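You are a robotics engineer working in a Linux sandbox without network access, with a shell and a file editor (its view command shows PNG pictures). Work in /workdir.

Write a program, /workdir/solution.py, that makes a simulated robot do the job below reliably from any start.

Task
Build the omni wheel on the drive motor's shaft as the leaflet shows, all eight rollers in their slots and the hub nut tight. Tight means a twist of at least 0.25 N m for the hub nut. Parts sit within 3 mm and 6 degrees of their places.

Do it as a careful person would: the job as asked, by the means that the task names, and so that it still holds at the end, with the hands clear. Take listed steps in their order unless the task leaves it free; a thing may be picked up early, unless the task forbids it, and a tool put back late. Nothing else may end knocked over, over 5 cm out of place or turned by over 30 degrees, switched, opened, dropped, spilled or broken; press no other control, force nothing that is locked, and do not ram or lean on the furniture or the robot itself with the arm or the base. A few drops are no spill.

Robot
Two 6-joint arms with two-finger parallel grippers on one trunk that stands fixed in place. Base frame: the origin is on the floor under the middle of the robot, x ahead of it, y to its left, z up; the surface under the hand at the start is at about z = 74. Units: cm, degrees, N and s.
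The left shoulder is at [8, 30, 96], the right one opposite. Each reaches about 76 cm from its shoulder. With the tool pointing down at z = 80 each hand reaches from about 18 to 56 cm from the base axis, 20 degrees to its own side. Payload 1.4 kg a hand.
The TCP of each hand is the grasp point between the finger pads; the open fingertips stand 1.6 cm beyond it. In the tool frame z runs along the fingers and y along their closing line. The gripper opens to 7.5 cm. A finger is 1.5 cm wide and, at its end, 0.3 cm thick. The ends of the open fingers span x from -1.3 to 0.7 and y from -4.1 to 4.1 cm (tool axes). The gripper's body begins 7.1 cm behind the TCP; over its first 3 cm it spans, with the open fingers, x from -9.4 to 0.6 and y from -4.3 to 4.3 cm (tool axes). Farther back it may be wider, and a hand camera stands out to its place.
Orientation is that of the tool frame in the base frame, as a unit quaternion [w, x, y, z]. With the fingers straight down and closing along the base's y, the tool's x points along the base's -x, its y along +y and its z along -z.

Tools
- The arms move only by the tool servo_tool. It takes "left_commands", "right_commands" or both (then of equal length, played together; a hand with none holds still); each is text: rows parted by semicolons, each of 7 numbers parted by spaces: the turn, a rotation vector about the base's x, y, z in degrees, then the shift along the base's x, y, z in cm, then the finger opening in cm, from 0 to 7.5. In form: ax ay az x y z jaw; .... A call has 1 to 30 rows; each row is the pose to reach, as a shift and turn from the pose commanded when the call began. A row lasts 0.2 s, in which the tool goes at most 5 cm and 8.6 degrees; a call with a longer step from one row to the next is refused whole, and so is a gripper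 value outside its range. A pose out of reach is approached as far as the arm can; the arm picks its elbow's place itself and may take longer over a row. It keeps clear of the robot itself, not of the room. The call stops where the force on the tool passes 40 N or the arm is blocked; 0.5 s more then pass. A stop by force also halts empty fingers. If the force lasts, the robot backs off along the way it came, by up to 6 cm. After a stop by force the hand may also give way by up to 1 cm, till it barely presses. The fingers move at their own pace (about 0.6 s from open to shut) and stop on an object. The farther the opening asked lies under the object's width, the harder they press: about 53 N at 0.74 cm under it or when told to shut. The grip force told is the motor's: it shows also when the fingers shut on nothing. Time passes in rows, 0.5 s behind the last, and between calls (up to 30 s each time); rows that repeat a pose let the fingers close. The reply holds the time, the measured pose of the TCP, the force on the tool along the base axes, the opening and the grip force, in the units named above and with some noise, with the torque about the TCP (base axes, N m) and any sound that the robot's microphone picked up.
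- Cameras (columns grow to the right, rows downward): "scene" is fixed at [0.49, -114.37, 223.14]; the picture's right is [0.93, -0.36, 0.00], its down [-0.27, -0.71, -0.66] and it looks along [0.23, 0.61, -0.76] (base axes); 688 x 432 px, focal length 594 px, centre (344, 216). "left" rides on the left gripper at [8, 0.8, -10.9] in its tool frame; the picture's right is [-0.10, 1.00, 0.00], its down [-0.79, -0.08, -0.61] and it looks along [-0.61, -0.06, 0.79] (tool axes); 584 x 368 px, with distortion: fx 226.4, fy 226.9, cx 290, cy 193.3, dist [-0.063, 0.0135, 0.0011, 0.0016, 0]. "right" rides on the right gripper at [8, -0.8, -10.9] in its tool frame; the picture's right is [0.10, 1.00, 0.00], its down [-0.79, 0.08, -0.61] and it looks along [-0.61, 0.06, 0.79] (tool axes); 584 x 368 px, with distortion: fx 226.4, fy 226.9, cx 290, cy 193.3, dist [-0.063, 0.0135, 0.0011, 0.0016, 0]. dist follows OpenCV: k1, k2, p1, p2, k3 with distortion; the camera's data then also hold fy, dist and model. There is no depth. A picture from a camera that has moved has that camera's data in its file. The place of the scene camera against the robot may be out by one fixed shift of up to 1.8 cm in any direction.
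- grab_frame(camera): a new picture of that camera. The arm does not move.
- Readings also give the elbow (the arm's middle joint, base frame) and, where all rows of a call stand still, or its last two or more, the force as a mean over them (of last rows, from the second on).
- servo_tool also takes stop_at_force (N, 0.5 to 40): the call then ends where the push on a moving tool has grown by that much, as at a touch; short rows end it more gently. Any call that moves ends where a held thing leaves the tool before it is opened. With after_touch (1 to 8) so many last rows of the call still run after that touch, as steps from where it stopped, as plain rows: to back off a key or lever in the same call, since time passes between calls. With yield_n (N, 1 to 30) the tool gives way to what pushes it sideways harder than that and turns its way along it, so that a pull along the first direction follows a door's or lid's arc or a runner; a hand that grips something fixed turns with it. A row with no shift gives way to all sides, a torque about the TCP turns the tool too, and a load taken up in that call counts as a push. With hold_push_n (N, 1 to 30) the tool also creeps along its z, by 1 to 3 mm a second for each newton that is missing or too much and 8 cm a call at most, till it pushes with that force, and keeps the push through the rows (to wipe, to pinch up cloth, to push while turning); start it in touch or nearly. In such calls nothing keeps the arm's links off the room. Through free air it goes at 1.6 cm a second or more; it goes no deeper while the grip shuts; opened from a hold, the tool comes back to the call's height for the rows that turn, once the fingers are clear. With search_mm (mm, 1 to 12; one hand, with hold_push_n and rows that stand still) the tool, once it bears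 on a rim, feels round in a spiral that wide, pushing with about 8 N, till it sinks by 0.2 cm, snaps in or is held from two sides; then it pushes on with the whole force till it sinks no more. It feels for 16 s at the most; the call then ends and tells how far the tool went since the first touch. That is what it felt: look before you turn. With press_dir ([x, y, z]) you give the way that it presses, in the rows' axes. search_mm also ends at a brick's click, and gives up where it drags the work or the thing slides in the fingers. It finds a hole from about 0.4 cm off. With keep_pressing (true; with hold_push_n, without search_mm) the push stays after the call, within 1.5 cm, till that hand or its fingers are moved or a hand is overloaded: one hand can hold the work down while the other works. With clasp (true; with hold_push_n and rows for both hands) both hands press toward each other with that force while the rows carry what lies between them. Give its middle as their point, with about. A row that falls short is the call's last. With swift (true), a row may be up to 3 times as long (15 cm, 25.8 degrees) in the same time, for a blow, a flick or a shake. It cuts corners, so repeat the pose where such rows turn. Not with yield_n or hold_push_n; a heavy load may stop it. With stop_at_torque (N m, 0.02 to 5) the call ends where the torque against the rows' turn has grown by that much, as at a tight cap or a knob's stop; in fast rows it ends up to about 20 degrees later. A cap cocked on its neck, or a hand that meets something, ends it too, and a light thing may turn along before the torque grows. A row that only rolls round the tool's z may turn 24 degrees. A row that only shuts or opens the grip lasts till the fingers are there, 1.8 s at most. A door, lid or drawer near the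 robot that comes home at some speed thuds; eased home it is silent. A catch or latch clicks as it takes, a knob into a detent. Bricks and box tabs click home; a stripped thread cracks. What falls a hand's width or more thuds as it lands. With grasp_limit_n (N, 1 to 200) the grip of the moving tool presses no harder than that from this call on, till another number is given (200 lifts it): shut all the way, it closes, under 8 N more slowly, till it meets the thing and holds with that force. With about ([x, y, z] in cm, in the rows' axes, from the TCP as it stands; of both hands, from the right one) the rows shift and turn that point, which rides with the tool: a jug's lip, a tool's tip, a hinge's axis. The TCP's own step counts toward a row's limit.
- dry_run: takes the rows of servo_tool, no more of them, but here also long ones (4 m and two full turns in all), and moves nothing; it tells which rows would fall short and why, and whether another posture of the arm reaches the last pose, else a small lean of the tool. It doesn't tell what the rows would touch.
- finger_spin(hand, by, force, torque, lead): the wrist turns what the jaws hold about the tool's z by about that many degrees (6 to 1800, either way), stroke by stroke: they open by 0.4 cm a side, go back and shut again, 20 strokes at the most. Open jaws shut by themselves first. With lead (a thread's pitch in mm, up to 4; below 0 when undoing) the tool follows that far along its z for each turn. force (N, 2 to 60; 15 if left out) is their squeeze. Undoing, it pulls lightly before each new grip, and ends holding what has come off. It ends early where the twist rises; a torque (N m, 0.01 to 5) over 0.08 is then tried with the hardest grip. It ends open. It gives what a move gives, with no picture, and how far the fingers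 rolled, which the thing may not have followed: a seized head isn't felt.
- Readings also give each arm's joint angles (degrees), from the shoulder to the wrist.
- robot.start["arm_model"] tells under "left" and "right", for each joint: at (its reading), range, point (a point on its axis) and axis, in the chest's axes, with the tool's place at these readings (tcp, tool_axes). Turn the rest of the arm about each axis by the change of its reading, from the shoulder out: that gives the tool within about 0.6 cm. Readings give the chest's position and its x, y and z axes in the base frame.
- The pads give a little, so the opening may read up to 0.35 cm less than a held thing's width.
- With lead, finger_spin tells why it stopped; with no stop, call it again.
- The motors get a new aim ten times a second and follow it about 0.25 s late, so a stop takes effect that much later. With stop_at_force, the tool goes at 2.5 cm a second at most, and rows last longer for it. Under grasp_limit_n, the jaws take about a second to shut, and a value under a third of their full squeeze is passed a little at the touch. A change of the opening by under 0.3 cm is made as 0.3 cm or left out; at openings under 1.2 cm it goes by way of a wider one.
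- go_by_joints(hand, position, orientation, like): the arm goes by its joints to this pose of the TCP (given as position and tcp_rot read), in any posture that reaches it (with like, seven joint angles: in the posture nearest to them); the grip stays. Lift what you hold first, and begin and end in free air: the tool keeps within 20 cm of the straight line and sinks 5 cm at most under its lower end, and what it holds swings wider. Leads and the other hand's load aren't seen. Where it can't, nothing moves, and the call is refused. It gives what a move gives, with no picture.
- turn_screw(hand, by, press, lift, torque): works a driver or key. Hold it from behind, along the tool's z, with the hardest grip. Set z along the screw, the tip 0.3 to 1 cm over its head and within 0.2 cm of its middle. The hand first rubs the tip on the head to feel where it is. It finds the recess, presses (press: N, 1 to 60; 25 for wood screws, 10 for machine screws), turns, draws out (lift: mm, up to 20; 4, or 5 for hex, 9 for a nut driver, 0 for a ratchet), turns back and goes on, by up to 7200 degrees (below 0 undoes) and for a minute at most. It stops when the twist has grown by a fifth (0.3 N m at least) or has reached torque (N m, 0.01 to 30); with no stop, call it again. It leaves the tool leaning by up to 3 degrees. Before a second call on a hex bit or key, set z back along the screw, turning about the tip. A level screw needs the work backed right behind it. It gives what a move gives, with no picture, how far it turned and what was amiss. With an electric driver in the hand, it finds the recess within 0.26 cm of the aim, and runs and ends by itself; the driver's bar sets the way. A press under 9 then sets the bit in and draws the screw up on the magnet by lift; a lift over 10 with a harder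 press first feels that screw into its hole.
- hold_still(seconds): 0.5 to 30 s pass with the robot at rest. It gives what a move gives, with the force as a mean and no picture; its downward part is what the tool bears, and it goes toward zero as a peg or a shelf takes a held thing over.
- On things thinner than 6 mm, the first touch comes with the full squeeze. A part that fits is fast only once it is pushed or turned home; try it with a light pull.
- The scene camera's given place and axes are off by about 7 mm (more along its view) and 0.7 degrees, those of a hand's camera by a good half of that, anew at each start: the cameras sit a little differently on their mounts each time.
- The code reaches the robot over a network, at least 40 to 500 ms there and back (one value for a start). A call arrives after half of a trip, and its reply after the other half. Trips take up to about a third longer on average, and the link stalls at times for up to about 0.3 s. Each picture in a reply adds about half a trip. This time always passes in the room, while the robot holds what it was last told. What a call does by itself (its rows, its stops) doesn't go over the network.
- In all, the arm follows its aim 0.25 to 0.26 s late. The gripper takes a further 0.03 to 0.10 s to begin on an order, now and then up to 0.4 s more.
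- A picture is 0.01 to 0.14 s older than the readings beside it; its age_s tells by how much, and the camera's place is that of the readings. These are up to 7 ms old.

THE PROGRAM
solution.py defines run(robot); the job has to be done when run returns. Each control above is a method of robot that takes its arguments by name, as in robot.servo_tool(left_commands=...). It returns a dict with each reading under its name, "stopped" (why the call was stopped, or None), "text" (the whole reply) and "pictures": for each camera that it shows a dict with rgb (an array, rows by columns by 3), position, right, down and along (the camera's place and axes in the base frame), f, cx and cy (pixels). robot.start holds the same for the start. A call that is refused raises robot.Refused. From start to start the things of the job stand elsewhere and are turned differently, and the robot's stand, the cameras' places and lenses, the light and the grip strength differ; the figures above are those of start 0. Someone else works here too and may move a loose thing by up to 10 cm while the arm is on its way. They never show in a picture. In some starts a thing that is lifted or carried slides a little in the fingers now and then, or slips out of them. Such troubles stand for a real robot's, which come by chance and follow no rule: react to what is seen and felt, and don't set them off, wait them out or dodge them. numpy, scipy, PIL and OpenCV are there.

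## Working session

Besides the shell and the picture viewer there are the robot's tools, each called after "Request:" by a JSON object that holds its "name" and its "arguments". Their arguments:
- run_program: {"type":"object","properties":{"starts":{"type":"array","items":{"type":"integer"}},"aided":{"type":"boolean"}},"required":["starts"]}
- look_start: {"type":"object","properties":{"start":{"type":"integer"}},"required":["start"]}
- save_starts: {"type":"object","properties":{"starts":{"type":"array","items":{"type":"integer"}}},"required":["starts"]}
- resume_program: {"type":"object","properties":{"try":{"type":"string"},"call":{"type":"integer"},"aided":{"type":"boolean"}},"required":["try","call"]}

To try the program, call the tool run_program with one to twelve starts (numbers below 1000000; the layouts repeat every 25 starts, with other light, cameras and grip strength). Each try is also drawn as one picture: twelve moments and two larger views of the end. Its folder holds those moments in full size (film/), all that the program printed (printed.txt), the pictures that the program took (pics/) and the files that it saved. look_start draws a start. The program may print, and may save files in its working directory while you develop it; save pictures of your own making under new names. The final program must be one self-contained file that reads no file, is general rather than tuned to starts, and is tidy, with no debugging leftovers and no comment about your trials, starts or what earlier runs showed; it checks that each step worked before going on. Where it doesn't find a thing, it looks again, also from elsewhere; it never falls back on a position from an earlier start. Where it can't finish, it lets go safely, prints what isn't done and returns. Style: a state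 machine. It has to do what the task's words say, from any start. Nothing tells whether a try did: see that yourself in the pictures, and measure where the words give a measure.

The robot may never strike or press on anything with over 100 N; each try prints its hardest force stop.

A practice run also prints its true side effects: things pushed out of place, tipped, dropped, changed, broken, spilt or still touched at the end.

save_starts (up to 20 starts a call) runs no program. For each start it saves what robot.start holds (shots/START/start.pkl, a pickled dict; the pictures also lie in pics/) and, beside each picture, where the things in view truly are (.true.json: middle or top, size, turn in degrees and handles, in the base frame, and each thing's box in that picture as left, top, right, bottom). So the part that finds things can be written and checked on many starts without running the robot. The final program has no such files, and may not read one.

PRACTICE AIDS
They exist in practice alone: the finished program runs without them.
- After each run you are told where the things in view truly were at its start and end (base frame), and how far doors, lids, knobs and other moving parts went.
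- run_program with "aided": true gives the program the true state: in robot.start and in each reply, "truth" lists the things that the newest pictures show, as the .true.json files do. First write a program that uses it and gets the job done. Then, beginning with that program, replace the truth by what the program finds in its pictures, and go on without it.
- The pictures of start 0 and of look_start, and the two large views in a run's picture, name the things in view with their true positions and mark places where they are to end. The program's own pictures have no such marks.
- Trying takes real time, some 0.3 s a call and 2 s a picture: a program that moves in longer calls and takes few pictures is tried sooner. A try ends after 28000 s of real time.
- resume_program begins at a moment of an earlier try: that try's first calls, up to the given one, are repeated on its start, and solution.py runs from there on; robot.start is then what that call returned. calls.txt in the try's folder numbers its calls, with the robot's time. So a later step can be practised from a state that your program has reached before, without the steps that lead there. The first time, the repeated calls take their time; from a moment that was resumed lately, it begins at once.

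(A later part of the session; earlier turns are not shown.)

```bash
cd /workdir && cat src/g_task.py
```

```text
# ---------------------------------------------------------------- the job

PARK = (45, 25, 100, 0)                                                            # bearing, reach, height, lean
SURVEY = [(15, 26, 100, 0), (-35, 26, 100, 0), (-25, 38, 98, 5), (8, 38, 98, 5)]
MORE_STATIONS = [(35, 36, 98, 10), (-5, 48, 96, 25), (-32, 50, 96, 30), (-55, 34, 98, 10)]
MOTOR_VIEWS = [(26, -50, 25, -30), (22, -20, 45, 0), (26, 10, 20, 0), (22, 40, 40, 20), (26, 60, 25, 30)]
WHEEL_VIEWS = [(18, 0, 20, 0), (18, 45, 35, 0), (18, -45, 35, 0)]                  # distance, side, slant, roll
MOST_SETBACKS = 20
THREAD_PITCH = 0.125
TIGHT = 0.7         # N m as read, which leaves room for the wrist's friction over the 0.25 N m asked


class Builder:
    """The state machine. Each state is a method that returns the next state.

    survey, then for each part: choose > fetch > carry > seat > release; then reach_nut > stroke > firm_up.
    inspect comes before the cover and at the end. A setback leads to recover, and from there through
    put_down or search back to choose. A part that has fallen upside down goes through fetch > tip_over.
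    """

    def __init__(self, robot):
        self.robot, self.bench = robot, Bench()
        self.arms = [Arm(robot, 'left'), Arm(robot, 'right')]
        self.arm, self.job = self.arms[0], None      # the arm at work, and its job
        self.setbacks, self.failures = 0, Counter()
        self.inspected = self.tight = False
        self.stroke_poses, self.turned = None, 0.0

    def run(self, state=None):
        state = state or self.survey
        while state and self.setbacks < MOST_SETBACKS + 6:
            try:
                state = state()
            except (Setback, self.robot.Refused, np.linalg.LinAlgError) as trouble:
                print('Setback:', trouble)
                self.setbacks += 1
                state = self.recover
        undone = ['the %s is not in place' % seat for seat in SEATS if seat not in self.bench.mounted]
        undone += [] if self.tight else ['the nut is not tight']
        print('Not done: ' + '; '.join(undone) if undone else 'The wheel is built and its nut is tight.')

    # ---- moving about and looking

    def park(self, arm):
        goal = station(arm, *PARK)
        if np.abs(arm.q - goal).max() > 6:
            arm.sweep(route(arm, goal, self.bench.things()), rest=0)

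    def travel(self, arm, goal):
        """Takes an arm to the goal joints, after the other arm has made way."""
        if arm is not self.arm:
            self.park(self.arm)
        self.arm = arm
        arm.sweep(route(arm, goal, self.bench.things()))

    def look(self):
        view = self.arm.snap()
        if self.arm.held:
            self.bench.see_held(view)
        return view

    def views_of(self, target, angles, arms=None):
        """Pictures of a place from the given angles, by the nearer arm first."""
        for arm in arms or sorted(self.arms, key=lambda arm: norm(target - arm.base) - 10 * (arm is self.arm)):
            for distance, side, slant, roll in angles:
                goal = viewpoint(arm, target, self.bench.things(), distance, side + self.variation(), slant, roll)
                if goal is not None:
                    self.travel(arm, goal)
                    yield arm.snap()

    def views_from(self, arm, stations):
        for k, (bearing, *rest) in enumerate(stations):
            arm.jaw = 7.5 - 1.5 * (k % 2)       # the fingers, at two openings, tell where the camera sits
            self.travel(arm, station(arm, bearing + self.variation(), *rest))
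            yield arm.snap()

    def variation(self):
        """Degrees by which the viewpoints change after each setback."""
        return 12 * np.sin(2.4 * self.setbacks)

    # ---- states: finding things

    def survey(self):
        """Looks over the bench with both hands, which also calibrates the arms."""
        def sight(views, shapes, sigma=spread(5, 2)):
            return [fit for view in views for shape in shapes for fit in sightings(view, new_group(shape), [], sigma)]

        views, large = [], (MOTOR, HALF, COVER, CRADLE)
        for arm in self.arms:
            arm.sweep([raised(arm, arm.q, 98.0), station(arm, *PARK)], rest=0)
        for arm in self.arms:
            own = list(self.views_from(arm, SURVEY + MORE_STATIONS * (self.setbacks > 0)))
            arm.calibrate_camera(own)
            views += own
        fits = sight(views, large)
        self.bench.map_out(self.arms, views, fits)
        close = list(self.views_of(self.bench.motor.place + 3 * UP, MOTOR_VIEWS, self.arms[::-1]))
        fits, views = fits + sight(close, large), views + close
        self.bench.map_out(self.arms, views, fits)
        self.bench.map_out(self.arms, views, fits + sight(views, [NUT], spread([1, 1, 8], 0.3)))
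        return self.choose

    def search(self):
        """Looks for a missing thing: first where it was last, then round the motor and over the whole bench."""
        bench, group = self.bench, self.bench.missing[0]
        rounds = [self.views_of(np.r_[group[0].place[:2], TABLE], [(32, 0, 25, 0), (26, 45, 35, 0)]),
                  *(self.views_from(arm, SURVEY + MORE_STATIONS) for arm in self.arms),
                  self.views_of(bench.motor.place + 3 * UP, MOTOR_VIEWS)]
        for view in (view for views in rounds for view in views):
            for fit in bench.spot(view, group)[:2]:
                fit.adopt(group)
                if self.confirm(group):
                    bench.add(bench.missing.pop(0))
                    return self.choose
        raise Setback('the %s is not to be seen' % group[0].shape.name)

    def confirm(self, group):
        """Takes a closer look at what seems to be a missing thing; tells whether it is."""
        first = group[0]
        if first.shape is ROLLER:
            first.pose = unrolled(first.pose)
        for view in islice(self.views_of(first.place, [(21, 0, 30, 0), (21, 40, 35, 0)]), 2):
            if self.bench.see_loose(view, group):
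                if first.shape in OVERTURNED:
                    self.bench.see_side(view, first)
                return True
        return False

    def inspect(self):
        """Looks at the wheel from several sides till every mounted part has been seen in its seat."""
        bench = self.bench
        doubtful = {seat: [] for seat in bench.mounted}
        for view in self.views_of(bench.seat_pose('cover')[:3, 3], WHEEL_VIEWS):
            bench.see_wheel(view)
            for seat in list(doubtful):
                doubtful[seat].append(bench.see_alone(view, bench.mounted[seat]))
                if self.is_seated(seat, doubtful[seat][-1]):
                    del doubtful[seat]
            if not doubtful:
                break
        for seat, fits in doubtful.items():
            if any(fit.seen > 12 for fit in fits):
                return self.take_back(seat, max(fits, key=lambda fit: fit.evidence))
        self.inspected = True
        return self.choose

    def is_seated(self, seat, fit):
        offset = self.bench.offset(seat, fit.pose)
        home = offset[2] < 0.3 if seat == 'nut' and self.tight else HANDLING[fit.shape].is_home(offset)
        return fit.quality > GOOD_FIT and fit.seen > 8 and home

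    def take_back(self, seat, fit):
        """Gives up a mounted part that is not in its seat, so that it is mounted anew."""
        bench = self.bench
        if 'nut' in bench.mounted and (seat != 'nut' or self.turned > 0):
            print('The %s does not sit right, and the nut is already on.' % seat)
            self.setbacks = MOST_SETBACKS
            del bench.mounted[seat]
            return self.finish
        if fit.quality > GOOD_FIT:
            fit.adopt(fit.group)
            bench.add([bench.mounted.pop(seat)])
        else:
            bench.lose(fit.group)
        raise Setback('the %s is not in its seat' % seat)

    # ---- states: mounting a part

    def choose(self):
        bench, self.job = self.bench, None
        seats = bench.next_seats()
        if self.setbacks >= MOST_SETBACKS:
            return self.finish
        if bench.missing:
            return self.search
        if not self.inspected and (seats == ['cover'] or self.tight):
            return self.inspect
        if not seats:
            return self.finish if self.tight else self.reach_nut
        self.job = plan_job(bench, self.arms, self.arm, self.failures)
        if not np.isfinite(self.job.cost):
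            part = self.job.part
            bench.lose(bench.group(part))
            raise Setback('no hand can get at the %s' % part.shape.name)
        self.setbacks += self.job.seat is None
        return self.fetch

    def fetch(self):
        """Closes in on the part, looking again at each step, and lifts it."""
        job = self.job
        arm, part, planned = job.arm, job.part, job.part.pose
        arm.jaw = job.handling.opening
        self.travel(arm, raised(arm, arm.joints(backed_off(job.grasp, 2.5)), job.grasp[2, 3] + 5))
        self.see_part(planned)
        arm.glide(backed_off(job.grasp, 2.5))
        self.see_part(planned)
        arm.trim(np.zeros(3), backed_off(job.grasp, 2.5)[:3, 3], 0.3, 0.8)
        arm.glide(job.grasp)
        arm.trim(np.zeros(3), job.grasp[:3, 3], 0.12, 0.1)
        arm.shut()
        if abs(arm.width - job.handling.width) > 0.4:
            if not part.cradle:
                self.bench.lose([part])
            raise Setback('the fingers missed the %s' % part.shape.name)
        grip = inv(job.grip)
        grip[[0, 2], 3] = (inv(arm.pose) @ part.pose)[[0, 2], 3]
        arm.hold(part, grip)
        self.lift()
        self.look()
        return self.carry if job.seat else self.tip_over if job.overturned else self.put_down

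    def see_part(self, planned):
        """Corrects where the part to be fetched lies, which must be near where it was planned for."""
        bench, part = self.bench, self.job.part
        view, group = self.look(), bench.group(part)
        if part.place[2] > TABLE + 5:
            bench.see_wheel(view)
        if not bench.see_loose(view, group):
            bench.lose(group)
            raise Setback('the %s is not where it was' % group[0].shape.name)
        if part.cradle:
            fit = bench.see_alone(view, part)
            if fit.seen > 12 and (fit.quality < GOOD_FIT or norm(fit.pose[:3, 3] - part.place) > 0.3):
                part.cradle = None
                bench.lose([part])
                raise Setback('the roller is not in its cradle')
        moved = gap(part.pose, planned)
        if norm(moved[3:]) > 1.2 or (norm(moved[:3]) > 8 and part.shape is not NUT):
            raise Setback('the %s has moved' % group[0].shape.name)

    def lift(self):
        """Takes the tool straight up from what it works at, with a held part clear of the shaft."""
        part, rise = self.arm.held, 2.5
        if part and norm(part.place[:2] - self.bench.motor.place[:2]) < 1.5:
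            rise = max(rise, TABLE + STUD_TOP + 0.7 - part.place[2])
        self.arm.glide(self.arm.true_pose(raised(self.arm, self.arm.q, self.arm.pose[2, 3] + rise)))

    def over_seat(self, height, slant=0.0, aside=0.0, twist=0.0):
        """The tool pose that holds the part at a height over its seat, slanted down its slope and set aside."""
        job = self.job
        step = np.r_[np.cross(UP, job.slope) * slant + UP * twist, job.slope * aside + UP * height]
        return nudge(self.bench.seat_pose(job.seat) @ job.turn_to, step) @ inv(job.part.grip)

    def poised(self, attempt=0):
        """The tool pose from which the part is set down; later attempts scatter round the first."""
        way = self.job.handling
        scatter = rot(2, 137.0 * attempt)[:3, 0] * 0.15 * (attempt > 1)
        return self.arm.swung_up(shift(*scatter) @ self.over_seat(way.entry, way.slant, way.aside), 0.65)

    def carry(self):
        """Brings the part over its seat, in the way that suits how it lies in the fingers."""
        job, bench = self.job, self.bench
        arm, way = job.arm, job.handling
        (cost,), (job.turn_to,) = way.rate_seating(arm, [job.part], job.seat, inv(job.part.grip)[None], bench)
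        if not np.isfinite(cost):
            raise Setback('the %s cannot be seated as it is held' % job.part.shape.name)
        above = self.over_seat(way.hover)
        self.travel(arm, raised(arm, arm.joints(above), above[2, 3] + 1))
        if not bench.see_wheel(self.look()):
            raise Setback('the wheel is not to be seen')
        if job.part.shape is HALF:
            self.align(lambda: self.over_seat(way.hover))
        return self.seat

    def align(self, target):
        """Brings the tool by sight to the pose that target gives after each look."""
        arm, part = self.arm, self.job.part
        arm.glide(target())
        for _ in range(3):
            self.bench.see_wheel(self.look())
            tool = target()
            miss = gap(tool @ part.grip, part.pose)
            if norm(miss[3:5]) < 0.15 and abs(miss[5]) < 0.3 and norm(miss[:3]) < 1.5:
                return
            if norm(miss[3:]) > 0.4 or norm(miss[:3]) > 1.2:
                arm.glide(tool)
            arm.trim(part.grip[:3, 3], (tool @ part.grip)[:3, 3], 0.1, 0.2)

    def pick_slope(self, attempt):
        """Takes in turn the two slopes that start nearest the middle of the seat and within reach."""
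        job = self.job
        slopes, costs = job.handling.slopes @ self.bench.seat_pose(job.seat)[:3, :3].T, []
        for job.slope in slopes:
            tool = self.poised()
            off_centre = norm(self.bench.offset(job.seat, tool @ job.part.grip)[:2])
            costs.append(off_centre + max(4 - job.arm.room(job.arm.joints(tool)), 0))
        best = [k for k in np.argsort(costs)[:2] if costs[k] < min(costs) + 1.5]
        job.slope = slopes[best[attempt % len(best)]]

    def seat(self):
        job = self.job
        arm, way = job.arm, job.handling
        for attempt in range(6):
            self.pick_slope(attempt)
            self.align(lambda: self.poised(attempt))
            if self.enter() and self.press_home():
                return self.release
            arm.relax()
            arm.glide(shift(0, 0, way.entry + 0.65 - self.bench.offset(job.seat, job.part.pose)[2]) @ arm.pose)
        self.inspected = False
        raise Setback('the %s does not go into its seat' % job.part.shape.name)

    def enter(self):
        """Sets the part down slanted and drags it till it catches; tells whether it then sank."""
        job = self.job
        arm, way, middle = job.arm, job.handling, job.part.grip[:3, 3]
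        drag = -np.sign(way.aside) * way.drag * job.slope
        arm.dip(middle, self.bench.seat_pose(job.seat)[2, 3] + way.entry - 0.1, 1.0)
        arm.bear(middle, [(self.over_seat(way.entry - 0.1, way.slant), drag - way.weight * UP),
                          (self.over_seat(way.entry - way.sink, way.slant), 0.3 * drag - 0.6 * way.push * UP),
                          (self.over_seat(way.entry - way.sink, way.slant / 2), 0.3 * drag - 0.6 * way.push * UP)])
        return self.bench.offset(job.seat, job.part.pose)[2] < way.entry - 0.7 * way.sink

    def press_home(self):
        """Levels the part and presses it down, working it to and fro; tells whether it was seen at home."""
        job = self.job
        way, sideways = job.handling, np.zeros(3)
        for k, twist in enumerate((0, 2, -2, 0)):
            job.arm.bear(job.part.grip[:3, 3], [(self.over_seat(way.rest, twist=twist), sideways - way.push * UP)])
            seen = self.bench.see_wheel(self.look())
            offset = self.bench.offset(job.seat, job.part.pose)
            if seen and way.is_home(offset - 0.06 * k * UP):      # the last of the way it drops by itself
                return True
            if offset[2] > way.entry - 0.2 or norm(offset[:2]) > 0.8:
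                break
            sideways = -unit(offset * [1, 1, 0]) * (1.2 + k) * (norm(offset[:2]) > 0.15)
        return False

    def release(self):
        """Lets the part go and looks whether it stays in its seat."""
        job, bench = self.job, self.bench
        job.arm.let_go(job.handling.release)
        job.part.pose = shift(0, 0, job.handling.rest) @ bench.seat_pose(job.seat)
        bench.loose.remove(job.part)
        bench.mounted[job.seat] = job.part
        self.back_off()
        view = self.look()
        bench.see_wheel(view)
        return self.choose if self.is_seated(job.seat, bench.see_alone(view, job.part)) else self.inspect

    def back_off(self):
        """Draws the open fingers off a part."""
        tool = backed_off(self.arm.pose, 2.5)
        if self.arm.room(self.arm.joints(tool)) > 0:
            self.arm.glide(tool)
        else:
            self.lift()

    # ---- states: tightening the nut

    def reach_nut(self):
        arm, self.stroke_poses = plan_stroke(self.arms, self.bench.seat_pose('nut'))
        arm.jaw = HANDLING[NUT].opening
        self.travel(arm, arm.joints(shift(0, 0, 2.7) @ self.at_nut()[0]))
        self.see_nut()
        return self.stroke

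    def at_nut(self):
        """The tool poses of a stroke, at the nut's present height."""
        height = self.bench.offset('nut', self.bench.mounted['nut'].pose)[2]
        return self.bench.seat_pose('nut') @ shift(0, 0, max(height, 0)) @ self.stroke_poses

    def see_nut(self):
        view = self.look()
        if not self.bench.see_wheel(view):
            raise Setback('the wheel is not to be seen')
        fit = self.bench.see_alone(view, self.bench.mounted['nut'])
        if fit.quality > GOOD_FIT:
            fit.adopt(fit.group)

    def grip_nut(self, force):
        arm, tool = self.arm, self.at_nut()[0]
        if norm(gap(tool, arm.pose)[3:]) > 0.5:
            arm.glide(tool)
        arm.trim(np.zeros(3), tool[:3, 3], 0.15, 0.15)
        arm.shut(force)
        if abs(arm.width - HANDLING[NUT].width) > 0.4:
            self.inspected = False
            raise Setback('the fingers missed the nut')

    def turn_back(self):
        """Opens the fingers and takes them back round the nut to the start of a stroke."""
        arm = self.arm
        arm.let_go(HANDLING[NUT].opening)
        joints = arm.joints(self.at_nut())
        arm.sweep(list(joints[:norm(joints - arm.q).argmin() + 1][::-1]), rest=2)
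        self.see_nut()

    def stroke(self):
        """Runs the nut down by one stroke, with a light grip, till it bears."""
        arm, nut = self.arm, self.bench.mounted['nut']
        if self.turned > 3 * 360 * HANDLING[NUT].rest / THREAD_PITCH:
            print('The nut does not draw down.')
            self.back_off()
            return self.finish
        self.grip_nut(12)
        joints, push = arm.joints(self.at_nut()), arm.give(np.zeros(3), -UP)
        free = arm.play([b + arm.lead(a, b) + push for a, b in zip(joints, joints[1:])], 2, stop_at_torque=0.25)
        turn = 6.4 * norm(joints - arm.q).argmin()
        nut.pose = nut.pose @ rot(2, -turn) @ shift(0, 0, -THREAD_PITCH * turn / 360)
        self.turned += turn + 10
        self.turn_back()
        return self.stroke if free else self.firm_up

    def firm_up(self):
        """Turns the nut on in small steps, with the full grip, till the twist is reached."""
        arm = self.arm
        self.grip_nut(200)
        joints = arm.joints(self.at_nut()[:10])
        for goal in [q for a, b in zip(joints, joints[1:]) for q in ((a + b) / 2, b)]:
            arm.play([goal + arm.lead(arm.q, goal)], 2)
            if arm.twist > TIGHT:
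                self.tight, self.inspected = True, False
                arm.let_go(HANDLING[NUT].opening)
                self.back_off()
                return self.choose
        self.turn_back()
        return self.stroke

    # ---- states: getting out of trouble

    def recover(self):
        """Takes the hand out of where a step failed."""
        arm, part = self.arm, self.arm.held
        if self.job:
            self.failures[arm.name, self.job.seat] += not arm.slipped
        if arm.slipped:
            self.bench.lose([part])
        if arm.jaw == 0 and (arm.slipped or not part):
            arm.let_go(min(arm.width + 0.8, 7.5))
        else:
            arm.relax()
        self.lift()
        if arm.held:
            return self.put_down if self.setbacks < MOST_SETBACKS + 3 else self.abandon
        if self.bench.motor is None:
            return self.survey if self.setbacks < 3 else self.finish
        return self.choose

    def bring_over(self, poses):
        """Carries the held part over the first pose that the arm can give it; returns the tool pose for that."""
        arm, part, way = self.arm, self.arm.held, self.job.handling
        obstacles = self.bench.things() + [Thing(BERTH, self.bench.motor.pose)]
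        for pose in poses:
            (cost,), (turn,) = way.rate(arm, pose, inv(part.grip)[None], obstacles, way.opening, 2.5)
            if cost < 5:
                tool = pose @ turn @ inv(part.grip)
                self.travel(arm, arm.joints(shift(0, 0, 2.5) @ tool))
                return tool
        raise Setback('there is no place to put the %s' % part.shape.name)

    def put_down(self):
        """Lays the held part on a free spot of the table, to be taken anew."""
        arm, part, bench = self.arm, self.arm.held, self.bench
        self.look()
        lying = shift(0, 0, part.shape.high[2]) @ OVER if self.job.overturned else np.eye(4)
        tool = self.bring_over(shift(*spot, part.table_height) @ rot(2, turn) @ lying
                               for spot in bench.free_spots(part.shape.radius) for turn in (0.0, 60.0, 120.0))
        arm.bear(part.grip[:3, 3], [(shift(0, 0, -0.7) @ tool, -UP)], stop_at_force=10)
        arm.let_go(self.job.handling.opening)
        part.pose = level(part.pose, part.table_height) @ lying
        self.back_off()
        if not bench.see_loose(self.look(), [part]):
            bench.lose([part])
        return self.choose

    def tip_over(self):
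        """Stands an overturned part on its rim, well past upright, and lets it tip onto its right side."""
        arm, part, bench = self.arm, self.arm.held, self.bench
        rim, spots = part.shape.high[0], bench.free_spots(part.shape.radius + 2)
        options = product((0.5, 2.0, 3.5), (50.0, 58.0, 66.0), spots[::1 + len(spots) // 30], np.arange(0.0, 360, 30))
        arm.glide(self.bring_over(shift(*spot, TABLE + drop) @ rot(2, turn) @ rot(1, slant) @ shift(-rim)
                                  for drop, slant, spot, turn in options))
        arm.let_go(self.job.handling.release)
        part.pose = level(part.pose, part.table_height)
        bench.lose([part])
        self.lift()
        return self.choose

    def abandon(self):
        """Lowers a part for which there is no place till it touches, and lets it go."""
        arm = self.arm
        arm.play([arm.joints(shift(0, 0, TABLE - arm.pose[2, 3]) @ arm.pose)], stop_at_force=10)
        arm.let_go(self.job.handling.release)
        self.lift()
        return self.finish

    def finish(self):
        """Takes the hands clear."""
        for arm in sorted(self.arms, key=lambda arm: arm is not self.arm):
            self.park(arm)


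def run(robot):
    Builder(robot).run()
```

```bash
cd /workdir && cat dev.py dev_solution.py build.sh && cat tmp/replay.py tmp/t10.py tmp/t10b.py tmp/t14.py tmp/t15.py tmp/collect.py tmp/ed.py
```

```text
"""logging wrapper around omni.py"""
import sys,os,pickle,time,traceback,json
sys.path.insert(0,'/workdir')
from dbg import *
LOG=open('dev.txt','w'); CALLS=[]; STATE={'n':0,'t':0,'truth':None,'last':{}}; STATS=Counter()
def log(*a): print(*a,file=LOG,flush=True)
def f2(v): return '['+' '.join('%.2f'%x for x in np.ravel(v))+']'
class Rec:
    def __init__(s,r): s.r=r; s.start=r.start; s.Refused=r.Refused; CALLS.append(('start',None,r.start))
    def __getattr__(s,name):
        def call(**kw):
            try: out=getattr(s.r,name)(**kw)
            except s.Refused as e: log('** REFUSED',STATE['n'],e); raise
            STATE['n']+=1; STATE['t']=out.get('time',STATE['t'])
            if name!='grab_frame': STATE['last']=out
            CALLS.append((name,kw,{k:v for k,v in out.items()}))
            if out.get('stopped'): log('    !! stopped',STATE['n'],out['stopped'])
            for line in out.get('text','').split('\n'):
                if 'sound' in line.lower() or 'heard' in line.lower(): log('    !!',STATE['n'],line)
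            if name=='grab_frame': STATE['truth']=out.get('truth')
            return out
        return call
B=[None]; VIEW=[None,[]]
def flush():
    v,fits=VIEW
    if v is not None: cv2.imwrite('v%04d.jpg'%v.n,draw(v,fits)[:600,:,::-1],[cv2.IMWRITE_JPEG_QUALITY,80])
    VIEW[:]=[None,[]]
def wrapm(cls,name,after,before=None):
    f=getattr(cls,name,None)
    if f is None: return
    def g(self,*a,**k):
        if before: before(self,*a,**k)
        r=f(self,*a,**k); after(self,r,*a,**k); return r
    g.__name__=name; setattr(cls,name,g)
def where(arm):
    b=B[0]; L=STATE['last']; s='f%s w%.2f tw%.2f'%(L.get(arm.name+'_wrist_force'),arm.width,arm.twist)
    if arm.held and b.job and b.job.seat:
        S=b.bench.seat_pose(b.job.seat); g=gap(arm.held.pose,S@b.job.turn_to)
        if norm(g[3:])<8: s='off%s rot%s '%(f2(g[3:]@S[:3,:3]),f2(g[:3]@S[:3,:3]))+s
    return s
NAMES={ROLLER:'roller',HALF:'slotted wheel half',COVER:'wheel cover',NUT:'hub nut',CRADLE:'roller cradle'}
def snapped(arm,v):
    flush(); v.n=STATE['n']; VIEW[0]=v
    T=STATE['truth']; b=B[0]; bench=b.bench
    part,seat=(b.job.part,b.job.seat) if b.job else (bench.mounted.get('nut'),'nut')
    if T and part:
        T=T['things'] if isinstance(T,dict) else T
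        H=[t for t in T if t['name']=='slotted wheel half']
        P=sorted([t for t in T if t['name']==NAMES[part.shape]],key=lambda t:norm(t['centre']-part.place))
        if P:
            s='   truth %s yaw %s tilt %s'%(P[0]['centre'],P[0]['yaw'],P[0]['tilt'])
            if H and 'half' in bench.mounted and seat:
                h=heading(bench.mounted['half'].pose)
                S=shift(*H[0]['centre'])@shift(0,0,-1.4)@rot(2,h+wrap(H[0]['yaw']-h,90))@SEATS[seat][1]
                o=carry(inv(S),P[0]['centre'])-[0,0,{ROLLER:0,COVER:.88,NUT:.88,HALF:1.4}[part.shape]]
                if norm(o)<8: s+=' off'+f2(o)
            log(s)
DEPTH=[0]
def logfit(f,view,group,extra=''):
    if view is VIEW[0] and f.quality>.2: VIEW[1].append(f)
    if B[0].bench.motor and STATE.get('state')!='survey': log('   fit',view.n,group[0].shape.name,'q%.2f n%.0f e%.0f b%.2f'%(f.quality,f.seen,f.evidence,f.bias),f2(gap(f.pose,group[0].pose)),extra)
_bf=omni.best_fit
def bf(view,group,*a,**k):
    DEPTH[0]=0; f=_bf(view,group,*a,**k); logfit(f,view,group,'x%d'%DEPTH[0] if DEPTH[0]>1 else ''); return f
omni.best_fit=bf
def counted(*a,**k): DEPTH[0]+=1
wrapm(Fit,'__init__',counted)
wrapm(Arm,'snap',snapped)
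for m in('dip','glide','trim','bear','relax','shut','let_go','sweep'): wrapm(Arm,m,lambda a,r,*x,m=m,**k:STATE.get('state')!='survey' and log('  ',m,STATE['n'],where(a)))
def chosen(b,r):
    j=b.job
    if j: log(' job',j.arm.name,j.part.shape.name,f2(j.part.place),'->',j.seat,'cost %.1f lean %.0f'%(j.cost,180-tilt(j.grip)),'roll %.0f'%tilt(j.turn_from))
wrapm(Builder,'choose',chosen)
def seen(b,r):
    log('   => seen',where(b.arm)) if b.arm.held else None
wrapm(Bench,'see_wheel',lambda s,r,v:seen(B[0],r))
def tally(name):
    def f(b,r,*a): STATS[b.job.part.shape.name.split()[-1],name,bool(r)]+=1; log('  ',name.upper(),r)
    return f
wrapm(Builder,'enter',tally('enter')); wrapm(Builder,'press_home',tally('press'))
wrapm(Builder,'is_seated',lambda b,r,seat,fit:log('   seated',seat,r,f2(b.bench.offset(seat,fit.pose)@b.bench.seat_pose(seat)[:3,:3])))
wrapm(Builder,'survey',lambda b,r:[log(' ',t.shape.name,f2(t.place),'%.1f'%heading(t.pose)) for t in b.bench.things() if t.shape is not ROLLER]+[log(' err',f2(a.error),f2((a.mount-a.given_mount)[:3,3])) for a in b.arms])
def snapshot(b,name):
    for a in b.arms+[b]: a.robot=None
    names={id(v):k for k,v in vars(omni).items() if isinstance(v,Shape)}; names.update({id(h):('H',s.name) for s,h in HANDLING.items()}); names.update({id(h):('O',s.name) for s,h in OVERTURNED.items()})
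    class P(pickle.Pickler):
        def persistent_id(s,o): return names.get(id(o))
    try: P(open('s%04d_%s.pkl'%(STATE['n'],name),'wb')).dump(vars(b))
    finally:
        for a in b.arms+[b]: a.robot=STATE['robot']
def restore(path,robot):
    class U(pickle.Unpickler):
        def persistent_load(s,k): return [h for sh,h in (HANDLING if k[0]=='H' else OVERTURNED).items() if sh.name==k[1]][0] if isinstance(k,tuple) else getattr(omni,k)
    b=Builder(robot) if robot else Builder.__new__(Builder); vars(b).update(U(open(path,'rb')).load())
    for a in b.arms+[b]: a.robot=robot
    return b
for m in('survey','choose','fetch','carry','seat','release','recover','search','reach_nut','stroke','firm_up','inspect','finish','put_down','tip_over','rake'):
    def before(b,*a,m=m):
        STATE['state']=m; log('%s @%d t=%.0f'%(m.upper(),STATE['n'],STATE['t']))
        if m in('choose','carry','seat','recover','firm_up'): snapshot(b,m)
    wrapm(Builder,m,lambda *a:None,before)
_si=Setback.__init__
SEEN=[]
def si(s,*a):
    _si(s,*a); log('** SETBACK',STATE['n'],*a); print('@%d'%STATE['n'],end=' '); SEEN.append(a)
    if SEEN[-4:]==[a]*4 and 'slipped' not in a[0]: raise RuntimeError('repeats')
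Setback.__init__=si
def run(robot,resume=None,body=None):
    r=STATE['robot']=Rec(robot); t=time.time()
    try:
        if resume:
            base=os.path.basename(resume); STATE['n']=int(base[1:5]); b=B[0]=restore(resume,None)
            for a in b.arms+[b]: a.robot=r
            if body: body(b)
            else: b.run(getattr(b,base[6:-4]))
        else:
            b=B[0]=Builder(r); b.run()
    except Exception: log(traceback.format_exc()); print(traceback.format_exc()[-600:])
    flush(); pickle.dump(CALLS,open('calls.pkl','wb'))
    s=' '.join('%s:%d/%d/%d'%(n,STATS[n,'enter',True]+STATS[n,'enter',False],STATS[n,'enter',True],STATS[n,'press',True]) for n in('half','roller','cover','nut'))
    log('STATS',s); print(s,'real %.0f s'%(time.time()-t))
    log('friction',[f2(a.friction) for a in b.arms],'sag',[f2(a.sag) for a in b.arms])
def drops(want,seed=0):
    """opens the fingers during carries; want(part name, drops so far of that part, rng) tells whether"""
    orig=Arm.play; done=Counter(); rng=np.random.default_rng(seed)
    def play(arm,aims,rest=0,**o):
        if STATE.get('state')=='carry' and arm.held and len(aims)>4 and B[0].job is not STATE.get('job'):
            STATE['job']=B[0].job; part=arm.held
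            if want(part.shape.name,done[id(part)],rng):
                done[id(part)]+=1; k=int(rng.integers(2,min(len(aims),20))); robot=arm.robot
                class R:
                    def servo_tool(s,**kw):
                        key=arm.name+'_commands'; rows=kw[key].split(';')
                        for j in range(len(rows)-6,len(rows)-4): rows[j]=rows[j].rsplit(' ',1)[0]+' %.2f'%min(arm.held_width+1.2,7.5)
                        log('** DROP',part.shape.name,f2(arm.true_pose(aims[k-2])[:3,3])); return robot.servo_tool(**{key:';'.join(rows)})
                arm.robot=R(); B[0].setbacks-=1
                try: return orig(arm,aims[:k+1],4)
                finally: arm.robot=robot
        return orig(arm,aims,rest,**o)
    Arm.play=play
import sys
sys.path.insert(0,'/workdir')
import dev
def run(robot): dev.run(robot)
#!/bin/sh
cd /workdir && cat src/*.py > omni.py
"""offline replay: from replay import *; b=replay(run, snapshot, upto)"""
import sys,os,pickle
sys.path.insert(0,'/workdir'); os.chdir('/workdir/tmp')
import dev, omni
from dev import *
class Stop(Exception): pass
class Fake:
    class Refused(Exception): pass
    def __init__(s,calls,first,upto): s.calls=calls; s.n=first; s.upto=upto; s.start=calls[0][2]; s.sent=[]
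    def __getattr__(s,name):
        def call(**kw):
            s.sent.append(kw)
            if s.n>=s.upto: raise Stop
            if name=='servo_tool' and s.calls[s.n+1-s.base][0]!=name:
                return [c for c in s.calls[:s.n+1-s.base] if c[0]==name][-1][2]
            while True:
                s.n+=1; nm,k,out=s.calls[s.n-s.base]; STATE['n']=s.n
                if nm==name: return out
                for a in B[0].arms:
                    if a.name+'_commands' in k: a.take_readings(out)
        return call
def replay(run,snap,upto,base=0):
    calls=pickle.load(open('/workdir/runs/%s/calls.pkl'%run,'rb')); n=int(snap[1:5])
    r=Fake(calls,n,upto); r.base=base; STATE['robot']=r; STATE['n']=n
    b=B[0]=restore('/workdir/runs/%s/%s.pkl'%(run,snap),None)
    for a in b.arms+[b]: a.robot=r
    try: b.run(getattr(b,snap[6:]))
    except Stop: pass
    return b
from replay import *
import glob
def motor(stud,drop=False):
    S=[(c,k) for c,k in zip(MOTOR.corners,MOTOR.colours)]
    S[-1]=(S[-1][0],stud)
    return Shape('motor',S,90)
V=[MOTOR,motor(STEEL)]
_sw=Bench.see_wheel; OUT=[]
def sw(self,view):
    if not self.mounted and view.arm.held:
        b=B[0]; o=[]
        for sh in V:
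            t=Thing(sh,self.motor.pose); prior=level(t.pose,TABLE)
            f=_b(view,[t],self.things(self.motor),shift([0,1,-1,0,0],[0,0,0,1,-1])@prior,spread([.5,.5,2],[.6,.6,.25]),GOOD_FIT)
            o.append('q%.2f e%3.0f %s'%(f.quality,f.evidence,f2(view.arm.held.place-carry(f.pose,[0,0,COLLAR]))))
        OUT.append(o)
    return _sw(self,view)
_b=dev._bf; Bench.see_wheel=sw
for run in sorted(glob.glob('/workdir/runs/043_*'))+sorted(glob.glob('/workdir/runs/035_*'))[:8]:
    txt=open(run+'/dev.txt').read().split('\n')
    i=[k for k,l in enumerate(txt) if 'ENTER True' in l][0]; n=int([l for l in txt[i:] if ' fit ' in l][0].split()[1])
    snap=sorted(glob.glob(run+'/s*_seat.pkl'))[0]; OUT.clear()
    try: replay(run.split('/')[-1],os.path.basename(snap)[:-4],n)
    except AssertionError as e: print(run,'diverged'); continue
    print(run[-8:],' | '.join(OUT[-2])); print('    home',' | '.join(OUT[-1]))
from replay import *
import glob
def motor(w,z):
    S=[(c,k) for c,k in zip(MOTOR.corners,MOTOR.colours)]
    return Shape('motor',[(box(-w,w,-w,w,z,.8),STEEL),(box(-w,w,-w,w,0,z),WOOD)]+S[1:],90)
V=[motor(4.93,.7),motor(5,.7),motor(4.97,.6)]
_sw=Bench.see_wheel; OUT=[]
def sw(self,view):
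    if not self.mounted and view.arm.held:
        b=B[0]; o=[]
        for sh in V:
            t=Thing(sh,self.motor.pose); prior=level(t.pose,TABLE)
            f=_b(view,[t],self.things(self.motor),shift([0,1,-1,0,0],[0,0,0,1,-1])@prior,spread([.5,.5,2],[.6,.6,.25]),GOOD_FIT)
            o.append('q%.2f e%3.0f b%.2f %s'%(f.quality,f.evidence,f.bias,f2(view.arm.held.place-carry(f.pose,[0,0,COLLAR]))))
        OUT.append(o)
    return _sw(self,view)
_b=dev._bf; Bench.see_wheel=sw
for run in sorted(glob.glob('/workdir/runs/043_*'))+sorted(glob.glob('/workdir/runs/035_*'))[:8]:
    txt=open(run+'/dev.txt').read().split('\n')
    i=[k for k,l in enumerate(txt) if 'ENTER True' in l][0]; n=int([l for l in txt[i:] if ' fit ' in l][0].split()[1])
    snap=sorted(glob.glob(run+'/s*_seat.pkl'))[0]; OUT.clear()
    try: replay(run.split('/')[-1],os.path.basename(snap)[:-4],n)
    except AssertionError as e: print(run,'diverged'); continue
    print('    home',' | '.join(OUT[-1]))
import sys; sys.path.insert(0,'/workdir')
from dbg import *
import glob,re
variant=sys.argv[1]
src=open('/workdir/omni.py').read()
i=src.index('    def measure'); j=src.index('    def linearise')
line="slope = np.where(self.signed[:, None], slope, np.abs(slope) * (reach <= 2))"
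extra=''
if 'B' in variant: extra+="; slope=np.where((self.mix.any(1)&(np.ptp(self.mix,axis=1)<1e-6))[:,None]&(self.shape is CRADLE),np.maximum(slope,-0.7*slope),slope)"
if 'E' in variant: extra+="; slope=np.where((self.mix.any(1)&(np.ptp(self.mix,axis=1)<1e-6))[:,None],np.maximum(slope,-0.7*slope),slope)"
if 'A' in variant: extra+="; gw=(abs(self.mix-CONTRAST[GREY,WOOD]).sum(1)<1e-6)[:,None]; s2=2*gaussian_filter1d((rgb[...,0]-rgb[...,2])*4/light.mean(1,keepdims=True),1.2,axis=1,order=1); slope=np.where(gw,np.sqrt(np.maximum(slope,0)*np.maximum(s2,0)),slope)"
if 'D' in variant: omni.CONTRAST[GREY,WOOD]=omni.CONTRAST[DARK,WOOD]*(COLOURS[GREY]+COLOURS[WOOD]).sum()/(COLOURS[DARK]+COLOURS[WOOD]).sum()
code=src[i:j].replace(line,line+extra)
ns=dict(vars(omni)); exec('class X:\n'+code,ns); Fit.measure=ns['X'].measure
_ls=omni.least_squares; cost=[]
def ls(*a,**k):
    r=_ls(*a,**k); cost.append((r.cost,(len(r.fun)-24)//6)); return r
omni.least_squares=ls
NAMES={HALF:'slotted wheel half',COVER:'wheel cover',NUT:'hub nut',CRADLE:'roller cradle',MOTOR:'motor'}
out=[]
for run in sorted(glob.glob('/workdir/runs/043_*')):
    n=int(re.search(r'CHOOSE @(\d+)',open(run+'/dev.txt').read())[1])
    b,views=logged_views(run+'/calls.pkl',n)
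    def sight(views, shapes, sigma=spread(5, 2)):
        return [fit for view in views for shape in shapes for fit in sightings(view, new_group(shape), [], sigma)]
    large=(MOTOR,HALF,COVER,CRADLE)
    fits=sight(views[:8],large); b.bench.map_out(b.arms,views,fits)
    fits+=sight(views[8:],large); b.bench.map_out(b.arms,views,fits)
    b.bench.map_out(b.arms,views,fits+sight(views,[NUT],spread([1,1,8],.3)))
    T=truth(int(run[-3:])); P=[];Q=[]
    for t in b.bench.things():
        if t.shape is ROLLER: continue
        c=[x for x in T if NAMES[t.shape] in x['name']]
        if c:
            c=min(c,key=lambda x:norm(np.array(x['centre'][:2])-t.place[:2]))
            if norm(np.array(c['centre'][:2])-t.place[:2])<4: P.append(t.place[:2]); Q.append(c['centre'][:2])
    P=np.array(P);Q=np.array(Q); P-=P.mean(0);Q-=Q.mean(0); u,s,vt=np.linalg.svd(P.T@Q); e=norm(P@u@vt-Q)
    print(variant,run[-3:],'cost %.0f n %d per %.2f'%(*cost[-1],cost[-1][0]/cost[-1][1]),'rms %.2f (%d)'%(np.sqrt((e**2).mean()),len(e)),'motor q %.2f cradle q %.2f'%tuple(np.mean([f.quality for f in fits if f.shape is s]) for s in (MOTOR,CRADLE)),len(b.bench.missing),flush=True)
    out.append((cost[-1][0]/cost[-1][1],cost[-1][1],np.sqrt((e**2).mean())))
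print(variant,'mean',np.mean(out,0))
from replay import *
import glob
from sheet import sheet
_sw=Bench.see_wheel; OUT=[]
def sw(self,view):
    if not self.mounted and view.arm.held:
        t=Thing(MOTOR,self.motor.pose); prior=level(t.pose,TABLE)
        f=_b(view,[t],self.things(self.motor),shift([0,1,-1,0,0],[0,0,0,1,-1])@prior,spread([.5,.5,2],[.6,.6,.25]),GOOD_FIT)
        OUT.append((view,f))
    return _sw(self,view)
_b=dev._bf; Bench.see_wheel=sw
ims=[];labels=[]
for r in sys.argv[1:]:
    run='/workdir/runs/043_start'+r
    txt=open(run+'/dev.txt').read().split('\n')
    i=[k for k,l in enumerate(txt) if 'ENTER True' in l][0]; n=int([l for l in txt[i:] if ' fit ' in l][0].split()[1])
    snap=sorted(glob.glob(run+'/s*_seat.pkl'))[0]; OUT.clear()
    replay(run.split('/')[-1],os.path.basename(snap)[:-4],n)
    for v,f in OUT[-2:]:
        im=cv2.resize(cv2.convertScaleAbs(v.rgb,alpha=1.4),None,fx=4,fy=4,interpolation=cv2.INTER_CUBIC)
        t,s=f.measure(2); miss,_=f.linearise(t)
        U=v.project(carry(f.pose,f.points))
        for u,sg,ok in zip(U,f.signed,(s>0)&(abs(miss)<1)):
            cv2.circle(im,tuple(int(round(x*8)) for x in (u+.5)*4-.5),10,((0,255,0) if ok else (255,0,0)) if sg else (0,120,255),-1,cv2.LINE_AA,3)
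        c=(U.mean(0)*4).astype(int); x=int(np.clip(c[0]-375,0,im.shape[1]-750)); y=int(np.clip(c[1]-270,0,im.shape[0]-600))
        ims.append(im[y:y+600,x:x+750]); labels.append('%s %d q%.2f b%.2f'%(r,v.n,f.quality,f.bias))
sheet(ims,out='/workdir/tmp/m.png',cols=2,scale=1,labels=labels)
"""views at see_loose in fetch, from logged runs"""
from replay import *
import glob,re
def views_of_run(run):
    calls=pickle.load(open('/workdir/runs/%s/calls.pkl'%run,'rb'))
    txt=open('/workdir/runs/%s/dev.txt'%run).read()
    out=[]
    for m in re.finditer(r'CHOOSE @(\d+) t=\d+\n job (\w+) ([a-z ]+) \[([^\]]*)\].*\nFETCH',txt):
        n=int(m[1]); b=restore('/workdir/runs/%s/s%04d_choose.pkl'%(run,n),None)
        B[0]=b; arm=b.arms[m[2]=='right']; p=np.array(m[4].split(),float)
        part=min(b.bench.loose,key=lambda t:norm(t.place-p)); group=b.bench.group(part)
        e=re.search(r'(CARRY|RECOVER|PUT_DOWN|TIP_OVER) @(\d+)',txt[m.end():])
        if not e: continue
        end=int(e[2])
        views=[]
        for k in range(n+1,end+1):
            name,kw,o=calls[k]
            if name=='servo_tool' and arm.name+'_commands' in kw: arm.take_readings(o)
            if name=='grab_frame' and len(views)<2:
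                class G:
                    def grab_frame(camera): return o
                arm.robot=G; v=Arm.snap(arm); v.n=k; views.append(v)
        out.append((b,part,group,views))
    return out
def sub(path,*pairs):
    p='/workdir/src/'+path; s=open(p).read()
    for a,b in zip(pairs[::2],pairs[1::2]):
        if isinstance(a,tuple):
            assert s.count(a[0])==1,(s.count(a[0]),a[0]); i=s.index(a[0]); j=s.index(a[1],i); s=s[:i]+b+s[j:]
        else:
            assert s.count(a)==1,(s.count(a),a); s=s.replace(a,b)
    open(p,'w').write(s)
```

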